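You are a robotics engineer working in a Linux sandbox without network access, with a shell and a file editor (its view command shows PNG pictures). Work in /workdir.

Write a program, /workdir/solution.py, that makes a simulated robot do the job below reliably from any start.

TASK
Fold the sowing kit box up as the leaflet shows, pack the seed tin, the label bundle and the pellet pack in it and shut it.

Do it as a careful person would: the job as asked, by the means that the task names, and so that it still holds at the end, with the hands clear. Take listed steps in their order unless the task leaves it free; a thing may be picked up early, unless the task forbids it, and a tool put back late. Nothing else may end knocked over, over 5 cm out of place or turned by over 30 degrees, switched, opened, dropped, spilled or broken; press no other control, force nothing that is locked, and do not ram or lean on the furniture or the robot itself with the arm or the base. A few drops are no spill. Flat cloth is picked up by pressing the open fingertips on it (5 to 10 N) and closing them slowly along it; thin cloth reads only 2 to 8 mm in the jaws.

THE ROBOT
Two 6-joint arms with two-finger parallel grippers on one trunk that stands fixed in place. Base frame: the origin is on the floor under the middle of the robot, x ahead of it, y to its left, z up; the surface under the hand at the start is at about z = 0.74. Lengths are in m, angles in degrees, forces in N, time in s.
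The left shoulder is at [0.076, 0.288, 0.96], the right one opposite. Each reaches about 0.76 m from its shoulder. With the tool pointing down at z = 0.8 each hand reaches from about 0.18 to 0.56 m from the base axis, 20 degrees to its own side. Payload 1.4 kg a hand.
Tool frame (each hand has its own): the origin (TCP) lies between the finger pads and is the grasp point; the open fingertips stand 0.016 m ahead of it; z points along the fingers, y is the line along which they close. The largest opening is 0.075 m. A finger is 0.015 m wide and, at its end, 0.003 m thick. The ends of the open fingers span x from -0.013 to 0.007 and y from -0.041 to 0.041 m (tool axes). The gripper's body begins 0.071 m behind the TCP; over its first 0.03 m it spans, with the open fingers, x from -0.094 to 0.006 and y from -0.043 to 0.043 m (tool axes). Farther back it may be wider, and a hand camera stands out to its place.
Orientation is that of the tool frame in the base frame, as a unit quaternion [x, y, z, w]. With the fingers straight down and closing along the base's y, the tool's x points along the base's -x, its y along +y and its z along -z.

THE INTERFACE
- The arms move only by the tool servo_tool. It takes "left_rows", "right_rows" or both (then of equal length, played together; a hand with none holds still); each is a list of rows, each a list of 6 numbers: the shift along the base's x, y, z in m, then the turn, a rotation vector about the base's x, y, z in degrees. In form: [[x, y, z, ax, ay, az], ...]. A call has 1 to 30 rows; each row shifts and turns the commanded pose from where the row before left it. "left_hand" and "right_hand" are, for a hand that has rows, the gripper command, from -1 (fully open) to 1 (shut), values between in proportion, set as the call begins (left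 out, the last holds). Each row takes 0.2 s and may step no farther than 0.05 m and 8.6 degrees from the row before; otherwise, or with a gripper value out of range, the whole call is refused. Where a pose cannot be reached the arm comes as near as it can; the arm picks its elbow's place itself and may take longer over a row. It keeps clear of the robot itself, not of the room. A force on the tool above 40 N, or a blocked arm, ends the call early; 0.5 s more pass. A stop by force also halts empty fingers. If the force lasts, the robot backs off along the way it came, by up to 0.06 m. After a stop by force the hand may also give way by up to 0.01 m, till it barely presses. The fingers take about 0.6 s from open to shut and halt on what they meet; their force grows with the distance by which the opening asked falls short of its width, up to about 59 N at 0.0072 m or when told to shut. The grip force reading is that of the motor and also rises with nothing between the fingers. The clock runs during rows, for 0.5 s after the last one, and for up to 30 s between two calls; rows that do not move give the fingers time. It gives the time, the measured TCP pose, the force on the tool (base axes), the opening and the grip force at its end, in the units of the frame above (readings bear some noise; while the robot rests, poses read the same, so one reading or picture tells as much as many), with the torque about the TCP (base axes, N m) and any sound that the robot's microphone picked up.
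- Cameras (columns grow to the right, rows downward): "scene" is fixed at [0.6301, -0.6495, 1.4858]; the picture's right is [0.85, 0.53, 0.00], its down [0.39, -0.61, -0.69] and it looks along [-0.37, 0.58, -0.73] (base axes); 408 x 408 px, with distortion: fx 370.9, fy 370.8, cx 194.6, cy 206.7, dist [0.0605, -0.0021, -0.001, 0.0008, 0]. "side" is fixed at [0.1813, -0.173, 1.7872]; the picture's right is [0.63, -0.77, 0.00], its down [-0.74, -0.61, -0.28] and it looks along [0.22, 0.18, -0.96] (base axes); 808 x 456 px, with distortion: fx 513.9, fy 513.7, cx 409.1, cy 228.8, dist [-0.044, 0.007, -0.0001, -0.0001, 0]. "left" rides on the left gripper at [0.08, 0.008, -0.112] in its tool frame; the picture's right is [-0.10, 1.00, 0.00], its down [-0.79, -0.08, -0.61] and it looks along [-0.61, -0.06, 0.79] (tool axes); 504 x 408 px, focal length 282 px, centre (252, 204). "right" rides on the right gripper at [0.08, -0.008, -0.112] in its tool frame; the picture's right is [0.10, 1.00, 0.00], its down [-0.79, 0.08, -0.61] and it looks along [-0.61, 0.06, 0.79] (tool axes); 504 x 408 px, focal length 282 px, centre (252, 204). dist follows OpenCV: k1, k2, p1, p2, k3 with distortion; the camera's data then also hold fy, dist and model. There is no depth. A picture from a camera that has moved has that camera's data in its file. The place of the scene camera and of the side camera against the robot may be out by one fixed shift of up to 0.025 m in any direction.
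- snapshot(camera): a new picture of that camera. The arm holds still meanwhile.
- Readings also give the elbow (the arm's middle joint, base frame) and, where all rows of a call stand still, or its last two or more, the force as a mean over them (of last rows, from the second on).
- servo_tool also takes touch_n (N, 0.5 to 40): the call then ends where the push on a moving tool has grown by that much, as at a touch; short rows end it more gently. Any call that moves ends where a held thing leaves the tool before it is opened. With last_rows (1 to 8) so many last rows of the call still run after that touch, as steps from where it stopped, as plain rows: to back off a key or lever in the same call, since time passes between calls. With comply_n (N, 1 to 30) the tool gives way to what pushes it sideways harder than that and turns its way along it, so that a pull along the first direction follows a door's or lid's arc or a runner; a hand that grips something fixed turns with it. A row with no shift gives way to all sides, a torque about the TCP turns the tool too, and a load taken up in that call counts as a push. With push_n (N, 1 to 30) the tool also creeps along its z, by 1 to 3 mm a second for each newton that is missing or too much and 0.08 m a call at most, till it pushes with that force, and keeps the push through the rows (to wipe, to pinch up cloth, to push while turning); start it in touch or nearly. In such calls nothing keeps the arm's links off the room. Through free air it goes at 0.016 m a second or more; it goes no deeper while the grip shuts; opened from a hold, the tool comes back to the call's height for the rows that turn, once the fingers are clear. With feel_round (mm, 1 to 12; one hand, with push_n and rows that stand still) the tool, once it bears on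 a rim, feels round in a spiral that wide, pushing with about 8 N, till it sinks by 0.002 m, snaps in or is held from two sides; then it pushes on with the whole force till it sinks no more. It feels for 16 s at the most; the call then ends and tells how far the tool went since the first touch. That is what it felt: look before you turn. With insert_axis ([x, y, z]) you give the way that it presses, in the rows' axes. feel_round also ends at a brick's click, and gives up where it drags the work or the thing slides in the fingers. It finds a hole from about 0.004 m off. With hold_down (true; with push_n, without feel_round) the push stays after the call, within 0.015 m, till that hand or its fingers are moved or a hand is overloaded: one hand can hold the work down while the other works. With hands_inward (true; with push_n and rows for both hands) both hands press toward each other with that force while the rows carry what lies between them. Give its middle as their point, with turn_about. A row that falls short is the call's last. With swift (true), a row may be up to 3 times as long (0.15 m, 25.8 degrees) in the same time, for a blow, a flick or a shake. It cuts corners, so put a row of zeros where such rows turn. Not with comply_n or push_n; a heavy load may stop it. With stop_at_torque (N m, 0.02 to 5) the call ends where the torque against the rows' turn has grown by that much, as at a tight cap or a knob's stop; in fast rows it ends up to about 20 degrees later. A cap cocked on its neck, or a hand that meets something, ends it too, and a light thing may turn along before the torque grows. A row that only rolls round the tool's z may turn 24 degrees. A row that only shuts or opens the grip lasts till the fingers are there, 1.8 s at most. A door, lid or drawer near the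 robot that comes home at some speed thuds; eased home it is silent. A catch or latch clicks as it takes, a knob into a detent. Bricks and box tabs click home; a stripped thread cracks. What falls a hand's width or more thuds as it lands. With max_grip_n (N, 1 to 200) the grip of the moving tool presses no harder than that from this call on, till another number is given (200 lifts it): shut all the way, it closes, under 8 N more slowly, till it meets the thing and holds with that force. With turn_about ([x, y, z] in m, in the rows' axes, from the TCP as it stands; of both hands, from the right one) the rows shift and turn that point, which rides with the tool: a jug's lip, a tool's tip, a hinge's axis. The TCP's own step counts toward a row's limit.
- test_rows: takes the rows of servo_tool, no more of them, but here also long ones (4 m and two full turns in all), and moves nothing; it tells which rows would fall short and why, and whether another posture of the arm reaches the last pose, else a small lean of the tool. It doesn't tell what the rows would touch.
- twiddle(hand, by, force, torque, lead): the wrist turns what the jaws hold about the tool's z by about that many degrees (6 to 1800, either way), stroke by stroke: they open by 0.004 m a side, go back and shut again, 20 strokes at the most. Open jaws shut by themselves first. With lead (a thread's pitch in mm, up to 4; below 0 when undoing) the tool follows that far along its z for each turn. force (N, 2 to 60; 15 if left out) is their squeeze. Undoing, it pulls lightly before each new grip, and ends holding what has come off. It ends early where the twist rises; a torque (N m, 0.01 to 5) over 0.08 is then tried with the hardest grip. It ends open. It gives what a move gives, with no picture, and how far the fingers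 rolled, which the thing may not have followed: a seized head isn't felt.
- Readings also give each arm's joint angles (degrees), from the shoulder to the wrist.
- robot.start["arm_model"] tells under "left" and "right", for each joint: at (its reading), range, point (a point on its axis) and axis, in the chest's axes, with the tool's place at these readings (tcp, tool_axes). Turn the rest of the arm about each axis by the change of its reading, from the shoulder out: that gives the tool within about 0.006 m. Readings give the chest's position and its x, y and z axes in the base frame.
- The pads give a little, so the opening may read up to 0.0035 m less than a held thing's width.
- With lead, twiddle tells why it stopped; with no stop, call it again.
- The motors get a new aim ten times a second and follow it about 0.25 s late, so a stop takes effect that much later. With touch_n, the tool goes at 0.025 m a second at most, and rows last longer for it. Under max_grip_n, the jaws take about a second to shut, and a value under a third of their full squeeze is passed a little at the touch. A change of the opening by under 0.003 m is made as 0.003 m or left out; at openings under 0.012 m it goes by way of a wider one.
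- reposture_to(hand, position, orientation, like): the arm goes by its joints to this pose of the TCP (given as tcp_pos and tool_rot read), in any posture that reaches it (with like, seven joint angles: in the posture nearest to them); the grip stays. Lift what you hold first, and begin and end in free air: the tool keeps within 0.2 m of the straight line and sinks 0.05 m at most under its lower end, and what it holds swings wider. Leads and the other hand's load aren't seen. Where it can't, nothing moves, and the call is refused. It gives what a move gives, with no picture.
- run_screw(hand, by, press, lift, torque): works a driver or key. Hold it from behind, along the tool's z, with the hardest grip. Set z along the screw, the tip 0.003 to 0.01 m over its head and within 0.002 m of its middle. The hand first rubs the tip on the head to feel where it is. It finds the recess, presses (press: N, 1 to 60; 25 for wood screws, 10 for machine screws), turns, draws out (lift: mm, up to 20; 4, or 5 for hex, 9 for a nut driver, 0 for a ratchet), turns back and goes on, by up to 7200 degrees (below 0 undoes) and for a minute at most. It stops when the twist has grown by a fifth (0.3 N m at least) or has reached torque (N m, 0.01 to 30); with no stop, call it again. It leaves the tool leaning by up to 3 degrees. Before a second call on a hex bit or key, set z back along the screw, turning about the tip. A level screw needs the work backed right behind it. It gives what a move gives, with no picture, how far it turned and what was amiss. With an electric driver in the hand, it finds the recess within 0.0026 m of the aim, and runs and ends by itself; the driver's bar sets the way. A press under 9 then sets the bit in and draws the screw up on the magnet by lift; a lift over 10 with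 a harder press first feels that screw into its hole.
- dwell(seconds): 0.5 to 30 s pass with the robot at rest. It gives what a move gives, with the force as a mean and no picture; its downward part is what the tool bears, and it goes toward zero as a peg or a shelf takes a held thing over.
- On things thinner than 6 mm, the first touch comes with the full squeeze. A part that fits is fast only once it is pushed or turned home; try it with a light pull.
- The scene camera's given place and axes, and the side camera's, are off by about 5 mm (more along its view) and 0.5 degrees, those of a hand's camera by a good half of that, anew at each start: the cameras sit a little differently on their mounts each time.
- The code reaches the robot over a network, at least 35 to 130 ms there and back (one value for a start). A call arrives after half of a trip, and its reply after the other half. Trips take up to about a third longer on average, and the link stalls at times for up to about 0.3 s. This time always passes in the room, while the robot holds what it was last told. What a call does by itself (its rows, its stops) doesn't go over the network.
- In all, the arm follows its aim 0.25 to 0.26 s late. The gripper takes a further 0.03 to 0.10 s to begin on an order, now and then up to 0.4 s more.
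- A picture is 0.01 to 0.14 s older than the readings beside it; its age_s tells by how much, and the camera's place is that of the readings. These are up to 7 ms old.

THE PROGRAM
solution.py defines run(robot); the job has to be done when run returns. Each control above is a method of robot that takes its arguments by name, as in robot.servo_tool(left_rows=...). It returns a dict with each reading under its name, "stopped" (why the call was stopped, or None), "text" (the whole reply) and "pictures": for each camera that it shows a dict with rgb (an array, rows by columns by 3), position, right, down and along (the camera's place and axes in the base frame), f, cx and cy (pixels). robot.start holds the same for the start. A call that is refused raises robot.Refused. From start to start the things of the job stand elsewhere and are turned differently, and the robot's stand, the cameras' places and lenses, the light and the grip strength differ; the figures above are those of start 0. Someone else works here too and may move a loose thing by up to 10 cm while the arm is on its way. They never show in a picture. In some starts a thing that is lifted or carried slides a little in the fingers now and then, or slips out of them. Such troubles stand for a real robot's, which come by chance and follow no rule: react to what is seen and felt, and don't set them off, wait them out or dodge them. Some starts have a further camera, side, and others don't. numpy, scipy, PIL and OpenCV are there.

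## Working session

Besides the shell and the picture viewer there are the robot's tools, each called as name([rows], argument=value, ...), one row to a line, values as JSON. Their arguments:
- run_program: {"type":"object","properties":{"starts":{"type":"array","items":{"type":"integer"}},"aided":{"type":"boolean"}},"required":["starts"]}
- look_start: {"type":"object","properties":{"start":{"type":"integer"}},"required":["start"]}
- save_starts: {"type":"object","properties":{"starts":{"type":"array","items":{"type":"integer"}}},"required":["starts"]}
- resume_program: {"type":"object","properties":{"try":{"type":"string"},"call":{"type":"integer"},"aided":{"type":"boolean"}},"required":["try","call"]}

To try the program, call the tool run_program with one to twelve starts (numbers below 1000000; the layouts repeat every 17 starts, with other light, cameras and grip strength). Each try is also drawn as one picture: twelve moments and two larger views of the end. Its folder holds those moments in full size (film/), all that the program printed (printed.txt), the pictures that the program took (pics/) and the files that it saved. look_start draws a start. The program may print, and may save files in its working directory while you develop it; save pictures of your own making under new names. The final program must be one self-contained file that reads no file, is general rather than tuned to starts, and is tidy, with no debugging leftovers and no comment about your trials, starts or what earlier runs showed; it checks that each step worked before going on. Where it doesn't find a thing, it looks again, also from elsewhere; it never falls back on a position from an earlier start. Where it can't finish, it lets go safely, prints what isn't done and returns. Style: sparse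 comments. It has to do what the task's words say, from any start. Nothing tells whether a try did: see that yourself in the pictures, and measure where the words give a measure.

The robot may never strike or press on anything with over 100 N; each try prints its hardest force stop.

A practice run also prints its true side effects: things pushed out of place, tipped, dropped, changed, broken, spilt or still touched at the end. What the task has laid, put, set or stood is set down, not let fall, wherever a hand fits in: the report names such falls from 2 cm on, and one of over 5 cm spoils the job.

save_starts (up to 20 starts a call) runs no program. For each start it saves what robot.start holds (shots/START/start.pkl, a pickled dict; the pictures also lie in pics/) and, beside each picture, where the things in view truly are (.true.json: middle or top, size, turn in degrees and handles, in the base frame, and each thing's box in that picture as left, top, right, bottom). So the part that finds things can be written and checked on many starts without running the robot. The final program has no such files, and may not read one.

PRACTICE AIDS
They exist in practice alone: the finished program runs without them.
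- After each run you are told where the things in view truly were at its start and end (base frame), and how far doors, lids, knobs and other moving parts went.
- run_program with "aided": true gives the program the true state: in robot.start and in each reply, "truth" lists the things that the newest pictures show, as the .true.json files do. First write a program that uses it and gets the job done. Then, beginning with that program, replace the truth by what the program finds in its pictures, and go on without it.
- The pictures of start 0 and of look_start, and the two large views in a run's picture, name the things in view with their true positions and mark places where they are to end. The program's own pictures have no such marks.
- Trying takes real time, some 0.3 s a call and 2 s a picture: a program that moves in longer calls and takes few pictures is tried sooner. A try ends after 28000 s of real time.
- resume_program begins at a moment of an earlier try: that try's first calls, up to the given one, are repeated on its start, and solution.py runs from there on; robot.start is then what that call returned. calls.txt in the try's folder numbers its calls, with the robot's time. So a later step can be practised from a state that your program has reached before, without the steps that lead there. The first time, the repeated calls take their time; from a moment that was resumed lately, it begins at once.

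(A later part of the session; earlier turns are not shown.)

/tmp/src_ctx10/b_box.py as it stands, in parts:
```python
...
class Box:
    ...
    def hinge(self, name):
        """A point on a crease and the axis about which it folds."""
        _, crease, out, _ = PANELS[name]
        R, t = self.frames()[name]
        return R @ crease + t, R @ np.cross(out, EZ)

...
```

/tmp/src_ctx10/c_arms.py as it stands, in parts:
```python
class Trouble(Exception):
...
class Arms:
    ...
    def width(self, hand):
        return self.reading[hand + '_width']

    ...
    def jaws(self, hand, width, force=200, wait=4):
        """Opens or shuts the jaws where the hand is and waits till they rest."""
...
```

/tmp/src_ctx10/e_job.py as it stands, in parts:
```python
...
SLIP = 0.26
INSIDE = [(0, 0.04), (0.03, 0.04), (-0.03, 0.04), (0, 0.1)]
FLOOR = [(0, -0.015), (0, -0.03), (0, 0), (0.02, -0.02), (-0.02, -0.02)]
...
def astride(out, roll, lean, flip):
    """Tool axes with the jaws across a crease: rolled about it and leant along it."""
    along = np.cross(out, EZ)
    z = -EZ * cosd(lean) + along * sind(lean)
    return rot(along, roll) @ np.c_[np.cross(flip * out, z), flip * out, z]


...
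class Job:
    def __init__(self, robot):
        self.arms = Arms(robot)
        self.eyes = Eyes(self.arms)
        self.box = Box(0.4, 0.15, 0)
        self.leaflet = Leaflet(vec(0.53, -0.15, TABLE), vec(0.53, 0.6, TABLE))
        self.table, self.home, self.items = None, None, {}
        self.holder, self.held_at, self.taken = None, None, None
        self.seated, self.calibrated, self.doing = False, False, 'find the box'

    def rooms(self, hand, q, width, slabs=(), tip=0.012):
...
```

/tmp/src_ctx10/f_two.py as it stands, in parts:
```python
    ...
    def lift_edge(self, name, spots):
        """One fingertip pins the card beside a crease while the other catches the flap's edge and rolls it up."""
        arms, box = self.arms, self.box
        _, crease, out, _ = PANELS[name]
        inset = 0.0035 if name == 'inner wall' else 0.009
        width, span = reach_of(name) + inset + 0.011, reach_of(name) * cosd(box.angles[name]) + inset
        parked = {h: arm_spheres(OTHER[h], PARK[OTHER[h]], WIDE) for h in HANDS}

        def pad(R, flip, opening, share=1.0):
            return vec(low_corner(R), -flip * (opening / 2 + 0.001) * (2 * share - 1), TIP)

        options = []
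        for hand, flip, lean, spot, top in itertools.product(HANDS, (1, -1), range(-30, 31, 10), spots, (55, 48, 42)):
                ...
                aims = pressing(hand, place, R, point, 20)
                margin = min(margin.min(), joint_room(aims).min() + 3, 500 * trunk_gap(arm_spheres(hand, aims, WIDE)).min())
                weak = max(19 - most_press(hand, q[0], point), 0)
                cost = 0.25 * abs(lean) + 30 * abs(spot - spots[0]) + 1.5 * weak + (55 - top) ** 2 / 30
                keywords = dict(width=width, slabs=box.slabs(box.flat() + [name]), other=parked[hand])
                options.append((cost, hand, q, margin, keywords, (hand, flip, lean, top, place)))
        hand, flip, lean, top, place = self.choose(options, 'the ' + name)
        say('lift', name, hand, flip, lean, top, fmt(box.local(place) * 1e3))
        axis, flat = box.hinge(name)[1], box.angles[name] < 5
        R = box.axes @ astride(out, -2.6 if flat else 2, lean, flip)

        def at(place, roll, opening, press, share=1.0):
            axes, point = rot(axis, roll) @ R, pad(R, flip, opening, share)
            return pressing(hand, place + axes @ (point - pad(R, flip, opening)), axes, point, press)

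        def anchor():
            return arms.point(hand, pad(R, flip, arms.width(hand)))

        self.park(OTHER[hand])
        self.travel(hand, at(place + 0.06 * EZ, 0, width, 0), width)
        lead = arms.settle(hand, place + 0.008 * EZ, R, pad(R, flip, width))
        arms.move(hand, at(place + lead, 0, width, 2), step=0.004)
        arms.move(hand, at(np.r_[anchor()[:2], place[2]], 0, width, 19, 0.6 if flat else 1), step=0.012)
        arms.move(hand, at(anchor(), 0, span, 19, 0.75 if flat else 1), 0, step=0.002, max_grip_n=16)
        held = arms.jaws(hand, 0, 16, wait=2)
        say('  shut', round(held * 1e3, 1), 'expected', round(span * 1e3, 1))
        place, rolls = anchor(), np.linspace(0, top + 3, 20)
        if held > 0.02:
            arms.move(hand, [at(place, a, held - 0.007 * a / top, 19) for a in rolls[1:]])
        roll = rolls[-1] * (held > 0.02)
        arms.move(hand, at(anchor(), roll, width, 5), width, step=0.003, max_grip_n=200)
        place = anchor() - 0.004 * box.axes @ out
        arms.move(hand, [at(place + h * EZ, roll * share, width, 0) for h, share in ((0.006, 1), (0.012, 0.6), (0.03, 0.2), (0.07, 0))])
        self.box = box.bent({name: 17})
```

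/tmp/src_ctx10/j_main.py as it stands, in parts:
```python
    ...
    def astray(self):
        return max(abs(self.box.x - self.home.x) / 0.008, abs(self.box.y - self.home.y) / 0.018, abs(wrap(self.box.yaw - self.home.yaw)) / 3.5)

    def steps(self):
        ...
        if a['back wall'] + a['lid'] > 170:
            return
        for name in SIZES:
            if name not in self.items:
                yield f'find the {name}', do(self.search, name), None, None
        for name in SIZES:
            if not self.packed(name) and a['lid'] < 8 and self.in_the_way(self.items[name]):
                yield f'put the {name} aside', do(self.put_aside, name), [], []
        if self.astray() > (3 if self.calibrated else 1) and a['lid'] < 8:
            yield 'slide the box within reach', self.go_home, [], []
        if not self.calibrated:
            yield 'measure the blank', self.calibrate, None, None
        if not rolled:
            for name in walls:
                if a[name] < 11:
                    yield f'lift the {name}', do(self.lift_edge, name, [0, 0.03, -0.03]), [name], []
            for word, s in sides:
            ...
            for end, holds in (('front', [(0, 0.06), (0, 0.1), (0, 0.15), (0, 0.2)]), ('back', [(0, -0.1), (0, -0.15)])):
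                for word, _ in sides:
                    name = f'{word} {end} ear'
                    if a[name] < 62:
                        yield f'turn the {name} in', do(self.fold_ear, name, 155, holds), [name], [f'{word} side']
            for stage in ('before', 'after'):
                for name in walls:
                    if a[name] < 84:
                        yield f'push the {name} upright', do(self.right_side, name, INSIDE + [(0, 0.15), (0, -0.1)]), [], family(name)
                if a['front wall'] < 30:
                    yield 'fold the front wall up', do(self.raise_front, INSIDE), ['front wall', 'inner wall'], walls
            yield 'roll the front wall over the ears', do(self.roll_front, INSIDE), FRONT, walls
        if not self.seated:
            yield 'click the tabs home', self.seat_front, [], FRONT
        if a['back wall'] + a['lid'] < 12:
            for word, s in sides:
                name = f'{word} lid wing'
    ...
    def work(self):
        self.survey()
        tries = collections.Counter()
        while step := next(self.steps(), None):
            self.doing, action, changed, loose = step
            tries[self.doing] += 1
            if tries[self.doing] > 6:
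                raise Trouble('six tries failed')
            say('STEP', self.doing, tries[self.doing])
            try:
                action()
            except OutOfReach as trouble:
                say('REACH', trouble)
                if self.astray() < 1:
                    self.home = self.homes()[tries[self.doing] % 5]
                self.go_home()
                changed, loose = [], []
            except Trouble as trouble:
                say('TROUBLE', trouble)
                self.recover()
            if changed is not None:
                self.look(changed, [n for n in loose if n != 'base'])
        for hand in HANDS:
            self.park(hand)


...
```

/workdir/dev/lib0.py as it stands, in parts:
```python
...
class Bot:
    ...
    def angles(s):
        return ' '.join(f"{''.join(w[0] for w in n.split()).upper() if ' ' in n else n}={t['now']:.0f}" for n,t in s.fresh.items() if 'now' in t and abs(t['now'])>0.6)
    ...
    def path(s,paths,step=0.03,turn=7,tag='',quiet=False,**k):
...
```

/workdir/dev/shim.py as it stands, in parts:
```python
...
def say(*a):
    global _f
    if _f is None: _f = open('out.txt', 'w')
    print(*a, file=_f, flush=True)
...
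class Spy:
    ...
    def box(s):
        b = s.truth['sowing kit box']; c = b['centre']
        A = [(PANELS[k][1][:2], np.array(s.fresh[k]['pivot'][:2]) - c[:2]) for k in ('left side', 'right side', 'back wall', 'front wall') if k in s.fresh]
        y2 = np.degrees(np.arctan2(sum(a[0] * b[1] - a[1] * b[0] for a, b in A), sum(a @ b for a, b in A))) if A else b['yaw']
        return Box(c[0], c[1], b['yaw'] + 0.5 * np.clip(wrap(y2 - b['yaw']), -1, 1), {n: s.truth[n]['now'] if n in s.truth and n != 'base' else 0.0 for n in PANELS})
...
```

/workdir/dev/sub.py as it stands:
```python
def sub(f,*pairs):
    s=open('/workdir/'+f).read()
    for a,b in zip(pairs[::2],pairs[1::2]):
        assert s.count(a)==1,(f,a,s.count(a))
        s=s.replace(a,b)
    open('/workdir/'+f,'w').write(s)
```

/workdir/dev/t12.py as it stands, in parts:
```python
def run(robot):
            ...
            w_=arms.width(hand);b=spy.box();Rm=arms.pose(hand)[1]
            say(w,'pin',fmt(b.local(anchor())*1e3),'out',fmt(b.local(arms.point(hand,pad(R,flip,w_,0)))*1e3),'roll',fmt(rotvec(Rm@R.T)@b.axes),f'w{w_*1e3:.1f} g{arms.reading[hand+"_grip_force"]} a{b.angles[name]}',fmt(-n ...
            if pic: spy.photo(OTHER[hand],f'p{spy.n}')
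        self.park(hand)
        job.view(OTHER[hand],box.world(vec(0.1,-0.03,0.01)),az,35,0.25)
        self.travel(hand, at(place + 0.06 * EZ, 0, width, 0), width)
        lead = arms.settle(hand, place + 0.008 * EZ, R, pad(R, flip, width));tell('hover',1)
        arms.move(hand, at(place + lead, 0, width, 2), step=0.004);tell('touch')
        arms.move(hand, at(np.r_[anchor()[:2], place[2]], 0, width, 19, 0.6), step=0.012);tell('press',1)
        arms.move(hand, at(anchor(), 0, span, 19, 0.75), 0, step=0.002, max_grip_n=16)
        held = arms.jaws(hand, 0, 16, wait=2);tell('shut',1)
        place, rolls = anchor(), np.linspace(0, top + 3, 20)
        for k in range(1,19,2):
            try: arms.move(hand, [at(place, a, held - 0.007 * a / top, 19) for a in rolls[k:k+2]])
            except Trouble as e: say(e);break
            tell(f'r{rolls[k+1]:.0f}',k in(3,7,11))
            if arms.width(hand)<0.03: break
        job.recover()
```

```bash
cd /workdir; ./ss 059_start0 | tail -32; ./oe 059_start0 | grep -n "STEP fold the front wall up 1" ; ./oe 059_start0 | sed -n '/STEP fold the front wall up 1/,/STEP fold the front wall up 2/p' | cut -c1-200
```

```text
STEP slide the box within reach 3
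shift 71.1 left (0, 0.2) [-0.00 -0.00 1.00] right (-0.04, -0.02) [-0.00 -0.00 1.00]
LOOK #540 t959 cpu0.2 box 374 -23 0.6 err -1.7 3.2 -0.3 IW=17 BW=3(+7) LS=91 LFE=83 LBE=94 RS=85 RFE=78 RBE=84 bundle[10 -14]0
STEP fold the front wall up 2
front right -1 0 hold left [-0.0 100.0 3.0] [-0.26 0.00 0.97]
LOOK #567 t1001 cpu0.9 box 371 -2 0.1 err -4.5 2.7 -0.7 WT=1(+4) IW=17(-8) BW=9(-6) LS=90(-2) LFE=83 LBE=94 RS=85(+3) RFE=78 RBE=84 ed tin[-7 -10] bundle[8 -9]1 t pack[-7 -3]-12
STEP fold the front wall up 3
front right -1 0 hold left [-0.0 100.0 3.0] [0.00 0.26 0.97]
LOOK #595 t1042 cpu0.8 box 372 24 1.0 err -3.6 -2.2 0.2 WT=1(+4) IW=17(-4) BW=10 LS=90(-2) LFE=82 LBE=94 RS=85(+2) RFE=78 RBE=84 bundle[11 -0]2 t pack[-14 -3]-0
STEP slide the box within reach 4
shift 71.1 left (0, 0.2) [-0.00 -0.00 1.00] right (-0.04, -0.02) [-0.00 -0.00 1.00]
LOOK #618 t1079 cpu0.2 box 384 -18 0.3 err -2.2 2.2 0.0 IW=17 BW=2(+7) LS=90 LFE=82 LBE=94 RS=85 RFE=78 RBE=84 bundle[11 -0]2
STEP fold the front wall up 4
front right -1 0 hold left [-0.0 100.0 3.0] [0.00 0.26 0.97]
LOOK #646 t1121 cpu0.7 box 381 -11 0.1 err -4.8 -10.6 -0.2 FW=3(+2) WT=1(+4) IW=17(-12) BW=8(-6) LS=90(-5) LFE=82 LBE=93 RS=85 RFE=78 RBE=84 ed tin[-8 -11] bundle[8 -11]2 t pack[-5 -13]-2
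STEP fold the front wall up 5
front right -1 0 hold left [-0.0 100.0 3.0] [-0.18 0.18 0.97]
LOOK #674 t1164 cpu0.8 box 384 14 0.7 err -1.7 -4.6 0.5 FW=11 WT=1(+4) IW=17(-2) BW=9 LS=89(-2) LFE=83 LBE=93 RS=85 RFE=78 RBE=84 ed tin[-8 -11] bundle[12 -2]1 t pack[-11 9]2
STEP fold the front wall up 6
front right -1 0 hold left [-0.0 100.0 3.0] [0.00 0.26 0.97]
LOOK #702 t1204 cpu0.8 box 387 25 2.2 err 66.2 48.2 -2.3 FW=17(+47) WT=-2(+7) IW=10(-13) BW=13(-5) L=2(-2) LS=87(-4) LFE=83 LBE=93 RS=82(-10) RFE=78 RBE=84 ed tin[-8 -11] bundle[9 -2]0
STEP slide the box within reach 5
shift 63.6 left (0, 0.1) [0.00 0.50 0.87] right (-0.04, -0.02) [-0.18 -0.18 0.97]
#711 R[-102 -31 43] w0 f[1 -0 -1] FW=44 WT=-1 IW=15 BW=10 LS=69 LFE=83 LBE=97 RFE=78 box 458 30 -5.1 tilt10 stopped in row 3 (right hand): the held thing left the tool; the commanded pose is
LOOK #727 t1246 cpu0.2 box 423 -40 3.6 err -46.1 -51.1 -1.3 FW=42(-25) WT=-1 IW=15(-5) BW=9(+5) L=-0(+2) LS=56(+31) LFE=68(+14) LBE=94 RS=81 RFE=78 RBE=84 bundle[9 -2]0
STEP slide the box within reach 6
shift 71.1 left (0, 0.2) [-0.00 -0.00 1.00] right (-0.04, -0.02) [-0.00 -0.00 1.00]
LOOK #751 t1283 cpu0.2 box 404 -33 -0.8 err -42.5 -42.7 -4.0 FW=42 IW=15 BW=3(+6) LS=24(+32) LFE=64(+4) LBE=94 RS=81 RFE=78 RBE=84 ed tin[-7 -2] bundle[9 -2]0 t pack[18 2]-68
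STEP fold the left side up 2
left side right 1 0 0 -10 hold left [40.0 100.0 3.0] [-0.01 0.50 0.87]
LOOK #778 t1328 cpu1.3 box 441 0 3.3 err -27.4 -11.6 -3.9 FW=40(+2) IW=15 BW=4 LS=43(+40) LFE=83(+8) LBE=94(-18) RS=92(-11) RFE=88(-10) RBE=82(+2) ed tin[-7 -2] t pack[18 2]-68
FAILED slide the box within reach six tries failed
517:STEP fold the front wall up 1
STEP fold the front wall up 1
front right -1 0 hold left [0.0 100.0 3.0] [-0.26 -0.00 0.97]
#491 R[4 -334 244] w0 f[-1 0 0]
#492 L[10 103 71] w0 f[0 0 0]
#493 L[11 101 9] w0 f[1 -1 0]
#494 L[5 103 7] w0 f[-1 0 0]
#495 L[6 104 5] w0 f[1 -3 -6]
#496 L[6 106 3] w0 f[1 0 -16]
#497 R[-1 -166 73] w40 f[0 0 0]  box 365 -48 -0.1
#498 R[1 -166 14] w40 f[0 0 0]
#499 R[-2 -166 13] w40 f[0 0 0]
#500 L[6 105 3] w0 f[0 0 -19] R[-2 -155 14] w40 f[1 3 1] IW=16 | err 0 0 [0 1 -1] ff [0 1 0.2] felt [0.2 1.6 -1.1]
#501 L[5 105 3] w0 f[0 -1 -16] R[-2 -153 14] w40 f[0 6 0] IW=17 | err 4 0 [-2 12 4] slid [-1 -1 0] ff [0 2 -0.1] felt [0.3 4.9 -1.0]
#502 L[4 103 4] w0 f[2 -2 -18] R[-2 -151 15] w40 f[-1 7 -2] WT=1 IW=19 | err 4 1 [-3 9 2] slid [-2 -3 0] ff [0 2 -0.1] felt [0 6.9 -1.4]
#503 L[4 102 4] w0 f[2 -4 -17] R[-4 -144 19] w40 f[-2 5 -1] FW=1 WT=6 IW=27 | err 4 4 [-1 0 -1] slid [-2 -4 0] ff [0 2 -0.1] felt [-0.3 7 -1.9]
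#504 L[4 102 4] w0 f[1 -5 -18] R[-4 -126 33] w40 f[0 3 -1] FW=9 WT=11 IW=35 | err 7 8 [0 -9 0] slid [-2 -4 0] ff [0 2.3 -0.5] felt [-0.5 3.9 0]
#505 L[5 103 4] w0 f[2 -1 -17] R[-7 -116 49] w40 f[-2 3 2] WT=8 IW=29 BW=9 box 365 -47 -0.2 tilt9 | err 13 15 [4 -7 -2] slid [-1 -2 0] ff [0 1.9 -0.2] felt [-0.3 1.9 0.5]
#506 L[4 102 4] w0 f[2 -1 -16] R[-7 -109 61] w40 f[0 1 0] FW=10 WT=7 IW=28 BW=13 box 365 -46 -0.2 tilt13 | err 21 22 [3 -3 -1] slid [-1 -2 0] ff [0 1.8 0] felt [0.2 1.5 0.4]
#507 L[5 101 3] w0 f[1 0 -17] R[-6 -104 68] w40 f[1 2 0] FW=11 WT=8 BW=15 box 365 -45 -0.2 tilt15 | err 28 27 [2 2 1] slid [-1 -2 0] ff [0 1.8 -0.2] felt [0.3 2.2 0.1]
#508 L[5 99 3] w0 f[1 -2 -16] R[-4 -97 75] w40 f[1 2 1] FW=10 WT=7 IW=26 BW=19 box 365 -43 -0.2 tilt19 | err 33 32 [1 2 1] slid [-1 -2 0] ff [0 1.8 -0.3] felt [0.4 3 -0.1]
#509 L[4 95 3] w0 f[2 -3 -17] R[-3 -86 82] w40 f[2 2 0] FW=8 WT=5 IW=23 BW=25 box 365 -40 -0.2 tilt25 | err 38 39 [-1 -2 -1] slid [-2 -3 0] ff [0 1.8 -0.5] felt [0.2 2.7 -0.3]
#510 L[5 95 4] w0 f[0 -1 -17] R[-3 -78 85] w40 f[0 4 -1] WT=4 IW=21 BW=28 box 365 -39 -0.2 tilt28 | err 45 43 [-1 5 1] slid [-1 -2 0] ff [0 1.9 -0.8] felt [0 3.2 -0.7]
#511 L[4 93 3] w0 f[1 -2 -17] R[-3 -76 87] w40 f[3 7 -2] FW=11 IW=20 BW=29 box 365 -38 -0.2 tilt29 | err 49 44 [-1 11 -2] slid [-1 -2 0] ff [0 1.9 -0.9] felt [-0.1 6.1 -3.8]
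#512 L[4 93 4] w0 f[0 -3 -16] R[-2 -74 87] w41 f[0 10 -5] FW=14 IW=19 BW=28 box 365 -39 -0.2 tilt28 | err 50 45 [-1 10 -2] slid [-2 -4 0] ff [0 1.8 -1.0] felt [-0.4 8.9 -6.1]
#513 L[4 92 4] w0 f[-1 -5 -16] R[-2 -74 87] w40 f[1 9 -5] | err 50 46 [-1 10 -2] slid [-2 -5 0] ff [0 1.8 -1.0] felt [-0.4 8.8 -6.0]
#514 L[5 98 3] w0 f[1 -2 -18] R[-5 -126 108] w40 f[1 0 1] FW=4 WT=2 IW=18 BW=23 RBE=84 box 365 -41 -0.2 tilt23
#515 L[8 84 67] w0 f[0 0 1] FW=2 BW=17 L=3 box 365 -27 -0.2 tilt19
#516 L[-59 68 241] w0 f[1 1 0] BW=16
#518 R[-63 -185 247] w0 f[-1 0 0] FW=0 WT=1 IW=17 BW=9 L=-1 box 366 -20 -0.2
LOOK #519 t924 cpu0.9 box 361 -22 -0.3 err -5.3 -2.4 -0.1 FW=0(+5) WT=1(+4) IW=17(-23) BW=9(-9) LS=91 LFE=83 LBE=94 RS=85(-6) RFE=78 RBE=84 bundle[10 -14]0
STEP slide the box within reach 3
shift 71.1 left (0, 0.2) [-0.00 -0.00 1.00] right (-0.04, -0.02) [-0.00 -0.00 1.00]
#520 L[4 402 238] w0 f[-1 0 0]
#521 R[2 -361 244] w0 f[0 0 0]
#522 L[-5 201 69] w0 f[0 0 0]  box 366 -20 -0.1
#523 L[-4 199 7] w0 f[1 1 0] BW=8 box 366 -19 -0.1 tilt5
#524 L[-9 201 6] w0 f[0 0 1] BW=7 box 366 -19 0.0 tilt6
#525 L[-8 201 3] w0 f[1 0 -5] L=0 box 366 -19 0.0 tilt7
#526 L[-8 202 2] w0 f[1 0 -10]
#527 R[-48 -17 75] w0 f[-1 -1 1]
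#528 R[-48 -18 14] w0 f[0 0 -2]
#529 R[-49 -19 2] w0 f[2 2 -3] BW=0 box 366 -19 0.0
#530 R[-48 -20 1] w0 f[-1 -1 -7]
#531 L[-8 201 2] w0 f[2 0 -10] R[-47 -21 1] w0 f[2 -2 -5]
#532 L[-8 200 3] w0 f[4 -3 -9] R[-42 -26 2] w0 f[2 -3 -4]  box 368 -20 0.2
#533 L[-7 200 3] w0 f[4 -1 -8] R[-36 -31 1] w0 f[2 -2 -3]  box 373 -24 0.9
#534 L[-6 199 3] w0 f[5 -4 -9] R[-35 -32 1] w0 f[2 -2 -3]  box 376 -26 0.9
#535 L[-5 199 3] w0 f[5 -4 -10] R[-35 -32 1] w0 f[2 0 -5]
#536 L[-2 200 65] w0 f[0 0 2] R[-36 -32 71] w0 f[0 2 1] BW=3 L=-1
#537 L[-48 177 231] w0 f[-1 0 1]
#539 R[-54 -71 237] w0 f[-1 -1 0]
LOOK #540 t959 cpu0.2 box 374 -23 0.6 err -1.7 3.2 -0.3 IW=17 BW=3(+7) LS=91 LFE=83 LBE=94 RS=85 RFE=78 RBE=84 bundle[10 -14]0
STEP fold the front wall up 2
```

```bash
cd /workdir; python - <<'P'
import sys; sys.path.insert(0,'dev')
from sub import sub
sub('src/f_two.py',
"inset = 0.0035 if name == 'inner wall' else 0.009", "inset = 0.0035 if name == 'inner wall' else 0.006",
"""        axis, flat = box.hinge(name)[1], box.angles[name] < 5
        R = box.axes @ astride(out, -2.6 if flat else 2, lean, flip)
""", """        axis, R = box.hinge(name)[1], box.axes @ astride(out, -2.6, lean, flip)
""",
"width, 19, 0.6 if flat else 1), step=0.012)", "width, 19, 0.6), step=0.012)",
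"""span, 19, 0.75 if flat else 1), 0, step=0.002, max_grip_n=16)
        held = arms.jaws(hand, 0, 16, wait=2)""", """span, 19, 0.75), 0, step=0.002, max_grip_n=16)
        held = arms.jaws(hand, 0, 24, wait=3)""",
"np.linspace(0, top + 3, 20)", "np.linspace(0, top + 3, 14)",
"at(place, a, held - 0.007 * a / top, 19)", "at(place, a, held - 0.002 * a / top, 19)",
"""        roll = rolls[-1] * (held > 0.02)
""", """        roll = rolls[-1] * (held > 0.02)
        say('  rolled', round(arms.width(hand) * 1e3, 1))
""")
sub('src/e_job.py', "INSIDE = [(0, 0.04), (0.03, 0.04), (-0.03, 0.04), (0, 0.1)]", "INSIDE = [(0, 0.04), (0.03, 0.04), (-0.03, 0.04), (0, 0.06)]",
"self.seated, self.calibrated, self.doing = False, False, 'find the box'", "self.seated, self.calibrated, self.doing = False, False, 'find the box'\n        self.slides = 0")
sub('src/j_main.py',
"if self.astray() > (3 if self.calibrated else 1) and a['lid'] < 8:", "if self.astray() > (3 if self.calibrated else 1) * max(self.slides - 2, 1) and a['lid'] < 8:",
"INSIDE + [(0, 0.15), (0, -0.1)]", "INSIDE + [(0, 0.1), (0, 0.15), (0, -0.1)]",
"""            tries[self.doing] += 1
            if tries[self.doing] > 6:
                raise Trouble('six tries failed')
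""", """            tries[self.doing] += 1
            self.slides = self.slides + 1 if action == self.go_home else 0
            if tries[self.doing] > (30 if self.slides else 8):
                raise Trouble('every try failed')
""")
P
cat src/h_items.py
```

```text
    def grasps(self, item):
        """Ways to take a thing across its width: the tool's axes in its frame and the tool's point at its middle."""
        turn, lean, flip = grid(range(0, 180, 20) if item.round else [0], (0, 15, -15, 30, -30, 40, -40, 48, -48), (1, -1))
        R = vec(*[rot(EZ, t) @ astride(EY, 0, a, f) for t, a, f in zip(turn, lean, flip)])
        depth = (0.008 - 0.0055 * np.abs(sind(lean))) / cosd(lean)
        return R, np.c_[0 * lean - 0.001, 0 * lean, TIP - depth], np.abs(lean)

    def plan_carry(self, item, goals):
        """The best hand, grasp and goal. Goals are (cost, place, yaw)."""
        costs, places, yaws = map(np.array, zip(*goals))
        R, points, leans = self.grasps(item)
        slabs, best, result = raised([self.box]), -np.inf, None

        def merits(hand, q, margin, width):
            return worth(np.minimum(margin - 3, self.rooms(hand, q, width, slabs)))

        for hand in HANDS:
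            axes = rot(EZ, item.yaw) @ R
            start = merits(hand, *ik(hand, item.place + GRASP - apply(axes, points), axes), min(item.size[1] + 0.03, WIDE)) - 0.2 * leans
            for i in np.argsort(-start)[:24]:
                if start[i] + 20 - costs.min() <= best:
                    break
                turns = wrap(yaws - item.yaw)
                axes = rot(EZ, yaws) @ R[i]
                q, margin = ik(hand, places + GRASP - axes @ points[i], axes)
                k = np.argsort(np.where(margin > 6, costs + 0.02 * np.abs(turns), np.inf))[:80]
                total = start[i] + merits(hand, q[k], margin[k], item.size[1] + 0.012) - costs[k] - 0.02 * np.abs(turns[k])
                if total.max() > best:
                    best, n = total.max(), k[np.argmax(total)]
                    result = hand, R[i], points[i], Item(item.name, places[n], yaws[n])
        return result

    def carry_path(self, hand, item, goal, R, point):
        """The lowest way from where a thing lies to above its goal."""
        heights, slabs = vec(0.012, 0.036, 0.064, 0.09, 0.13, 0.19), raised([self.box])
        things = slabs + [other.slab() for name, other in self.items.items() if name != item.name]
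        across = unit(np.cross(goal.place - item.place, EZ) + 1e-6)
        vias = [(item.place + goal.place) / 2 + d * across for d in (0, -0.07, 0.07, -0.14, 0.14)]
        vias += [self.box.world(vec(x, y, 0)) for x, y in ((-0.14, 0), (0.14, 0), (0, -0.14), (-0.15, 0.08), (0.15, 0.08))]
        best, result, turn = np.inf, None, wrap(goal.yaw - item.yaw)
        for via, turn in itertools.product(vias, (turn, turn - 360 * np.sign(turn))[:1 + (abs(turn) > 90)]):
            knots = [item.place, via, goal.place]
            way = np.vstack([np.linspace(a, b, int(np.linalg.norm(b - a) / 0.012) + 8) for a, b in zip(knots, knots[1:])])
            frames = rot(EZ, item.yaw + turn * np.minimum(np.linspace(0, 1.3, len(way)), 1))[:, None]
            places = way[:, None] * (1, 1, 0) + (TABLE + heights[:, None]) * EZ
            q, margin = ik(hand, places + GRASP - frames @ R @ point, frames @ R)
            load = places[..., None, :] + item.outline() @ np.swapaxes(frames, -1, -2)
            free = (margin > 2) & (self.rooms(hand, q, item.size[1], slabs) > 0) & (slab_gap(load, things) > 0.011)
            free &= self.leaflet.gap(np.concatenate([load, 0 * load[..., :1]], -1)) > 0.01
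            level = np.maximum.accumulate(np.r_[free.argmax(1)[1:], free[-1].argmax()])
            cost = (heights[level] + 0.02).sum() * np.linalg.norm(np.diff(way, axis=0), axis=1).mean()
            if free[np.arange(len(way)), level].all() and cost < best:
                best, result = cost, q[np.arange(len(way)), level]
        if result is None:
            raise OutOfReach(f'no way to carry the {item.name}')
        return result

    def carry(self, name, goals):
        arms, item = self.arms, self.items[name]
        self.taken = name
        plan = self.plan_carry(item, goals)
        if plan is None:
            return self.pull(item)
        hand, R, point, goal = plan
        say('carry', name, hand, fmt(-(rot(EZ, item.yaw) @ R)[:, 2], 2), 'to', fmt(goal.place * 1e3, 0), round(goal.yaw))
        self.carry_path(hand, item, goal, R, point)
        self.park(OTHER[hand])
        axes, width = rot(EZ, item.yaw) @ R, item.size[1]
        self.travel(hand, moved(hand, solve(hand, item.place + GRASP, axes, point), 0.08 * EZ), min(width + 0.035, WIDE))
        item = self.look_again(hand, item)
        axes, path = rot(EZ, item.yaw) @ R, self.carry_path(hand, item, goal, R, point)
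        lead = arms.settle(hand, item.place + GRASP + 0.025 * EZ, axes, point, 0.002)
        arms.move(hand, solve(hand, item.place + GRASP + lead, axes, point), step=0.01)
        lead = arms.settle(hand, item.place + GRASP, axes, point, 0.002, lead)
        held = arms.jaws(hand, 0, GRIP)
        say('  held', round(held * 1e3, 1))
        if abs(held - width) > 0.007:
            raise Trouble(f'the {name} is not in the jaws')
        axes = rot(EZ, goal.yaw) @ R
        arms.move(hand, path, step=0.025, carry=True)
        above = np.r_[goal.place[:2], fk(hand, path[-1])[0][2] + (axes @ point)[2]]
        lead = arms.settle(hand, above, axes, point, 0.002, carry=True)
        arms.move(hand, solve(hand, goal.place + GRASP + lead + 0.008 * EZ, axes, point), step=0.012, carry=True)
        lead = arms.settle(hand, goal.place + GRASP + 0.005 * EZ, axes, point, 0.002, lead, carry=True)
        arms.move(hand, solve(hand, goal.place + GRASP + lead, axes, point, -2 * EZ), step=0.005)
        self.items[name] = goal
        arms.jaws(hand, held + 0.012)
        here = solve(hand, arms.point(hand, point), axes, point)
        arms.move(hand, [moved(hand, here, h * EZ) for h in (0.02, 0.05, 0.08)], step=0.02)

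    def look_again(self, hand, item):
        """Makes sure, from just above it, that a thing still lies where it was seen."""
        self.arms.move(hand, [self.arms.aimed(hand)])
        seen = self.find([self.eyes.take(hand)], item.name)
        if seen is None:
            del self.items[item.name]
            raise Trouble(f'the {item.name} is gone')
        seen.yaw = item.yaw + (0 if item.round else wrap(seen.yaw - item.yaw, 180))
        self.items[item.name] = seen
        if np.linalg.norm(seen.place - item.place) > 0.025 or abs(seen.yaw - item.yaw) > 15:
            raise Trouble(f'the {item.name} has moved')
        return seen

    def pull(self, item):
        """Draws a thing that cannot be grasped where it lies toward a hand, under a fingertip."""
        arms, options = self.arms, []
        swing, tilt, spin = grid((-20, 0, 20), (0, 20, 35, 45, 52, 58, 63), range(0, 360, 30))
        for hand, along, bearing in itertools.product(HANDS, (0, -0.25, 0.25), (0, -30, 30, -60, 60)):
            place = Item(item.name, item.place, item.yaw).place + item.size[2] * EZ + along * item.size[0] * rot(EZ, item.yaw)[:, 0]
            toward = np.degrees(np.arctan2(*(shoulder(hand) - place)[1::-1]))
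            way = np.linspace(0, 0.1, 4)[:, None] * rot(EZ, toward + bearing)[:, 0]
            others = [other.slab() for other in self.items.values() if other.name != item.name] + self.box.slabs()
            if slab_gap((item.points() + way[1:, None]).reshape(-1, 3), others) > 0.005:
                R = leaning(toward + swing, tilt, spin)
                q, margin = ik(hand, (place + way)[:, None] - R @ NOSE, R)
                keywords = dict(width=0, slabs=raised([self.box]), other=arm_spheres(OTHER[hand], PARK[OTHER[hand]], WIDE))
                options += [(0.1 * (tilt[i] + abs(bearing)) + 20 * abs(along), hand, q[:, i], margin[:, i].min(), keywords,
                             (hand, R[i], place, way[-1])) for i in range(len(R))]
        hand, R, place, way = self.choose(options, 'the ' + item.name)
        say('pull', item.name, hand, fmt(-R[:, 2], 2), fmt(place * 1e3, 0), fmt(way * 1e3, 0))
        point = vec(low_corner(R), 0, TIP)
        self.park(OTHER[hand])
        self.travel(hand, moved(hand, solve(hand, place, R, point), 0.05 * EZ), 0)
        lead = arms.settle(hand, place + 0.008 * EZ, R, point, 0.003)
        arms.move(hand, [solve(hand, place + lead + t * way, R, point, -3 * EZ) for t in np.linspace(0, 1, 6)], step=0.01)
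        arms.move(hand, [solve(hand, place + way + h * EZ, R, point) for h in (0.01, 0.06)], step=0.02)
        self.items[item.name] = Item(item.name, item.place + way, item.yaw)

    def workspace(self):
        """Points that the blank covers on its way home, with those that the fingers need round it there."""
        box, home = self.box, self.home
        way = vec(home.x - box.x, home.y - box.y, wrap(home.yaw - box.yaw))
        card = np.vstack([MARKS[name][0][::3] for name in PANELS] + [MARKS[name][2] for name in PANELS])
        around = grid(np.arange(-0.14, 0.15, 0.02), np.arange(-0.19, 0.34, 0.02), [0]).T
        return np.vstack([Box(*(vec(box.x, box.y, box.yaw) + t * way)).world(card) for t in np.linspace(0, 1, 8)] + [home.world(around)])

    def on_table(self, points):
        """How far inside the table's edge each point lies."""
        return -(points[..., :2] @ self.table[:, :2].T + self.table[:, 2]).max(-1)

    def in_the_way(self, item):
        return cdist(item.points()[:, :2], self.workspace()[:, :2]).min() < 0.012

    def put_aside(self, name):
        item, workspace, goals = self.items[name], self.workspace()[:, :2], []
        others = np.vstack([other.points()[:, :2] for other in self.items.values() if other.name != name] + [[[0, 0]]])
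        for x, y, yaw in grid(np.arange(0.24, 0.62, 0.02), np.arange(-0.5, 0.51, 0.02), (0, 90)[:2 - item.round]).T:
            there = Item(name, (x, y, TABLE), yaw)
            points = there.points()[:16]
            if self.on_table(points).min() > 0.015 and cdist(points[:, :2], others).min() > 0.04:
                room = cdist(points[:, :2], workspace).min()
                reach = min(np.linalg.norm((there.place - shoulder(h))[:2]) for h in HANDS)
                if room > 0.022:
                    cost = 15 * np.linalg.norm(there.place - item.place) + 150 * (max(0.04 - room, 0) + max(reach - 0.46, 0))
                    cost += 25 * np.linalg.norm(there.place - self.home.world(vec(0, 0, 0)))
                    goals += [(cost, there.place, yaw + a) for a in (range(0, 360, 45) if item.round else (0, 180))]
        if not goals:
            raise OutOfReach(f'no place to put the {name} aside')
        self.carry(name, goals)

    def packed(self, name):
        return name in self.items and (np.abs(self.box.local(self.items[name].place)[:2]) < 0.072).all()

    def pack(self, name):
        item, (x, y, yaw), goals = self.items[name], PLACES[name], []
        inside = [other.slab() for other in self.items.values() if other.name != name]
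        for dx, dy, turn in grid((0, -0.03, 0.03, -0.06, 0.06), (0, -0.03, 0.03, -0.06), range(0, 360, 30 if item.round else 90)).T:
            there = Item(name, self.box.world(vec(x + dx, y + dy, CARD)), self.box.yaw + yaw + turn)
            if (np.abs(self.box.local(there.points())[:, :2]) < (0.07, 0.064)).all() and slab_gap(there.points(), inside) > 0.002:
                goals.append((500 * np.hypot(dx, dy) + 30 * (not item.round and turn % 180 > 0), there.place, there.yaw))
        if not goals:
            raise OutOfReach(f'no place in the box for the {name}')
        self.carry(name, goals)
```

```bash
cd /workdir; time ./mk 'OPT.update(trust=True)' 0 | tail -5; tail -3 /tmp/dry/out.txt
```

```text
row out of reach, call 396 left [-23.  78.  14.  91.  -3. -61.] -2.5
row out of reach, call 397 left [-23.  75.  14.  89.  -3. -61.] -1.3
dry ok, calls 662
#660 R[-175 -197 307] w0 f[0 0 0] 
#661 L[41 293 244] w0 f[0 0 0] 
#662 R[-172 -447 241] w0 f[0 0 0] 
real	1m0.270s
user	0m59.552s
sys	0m0.794s
```

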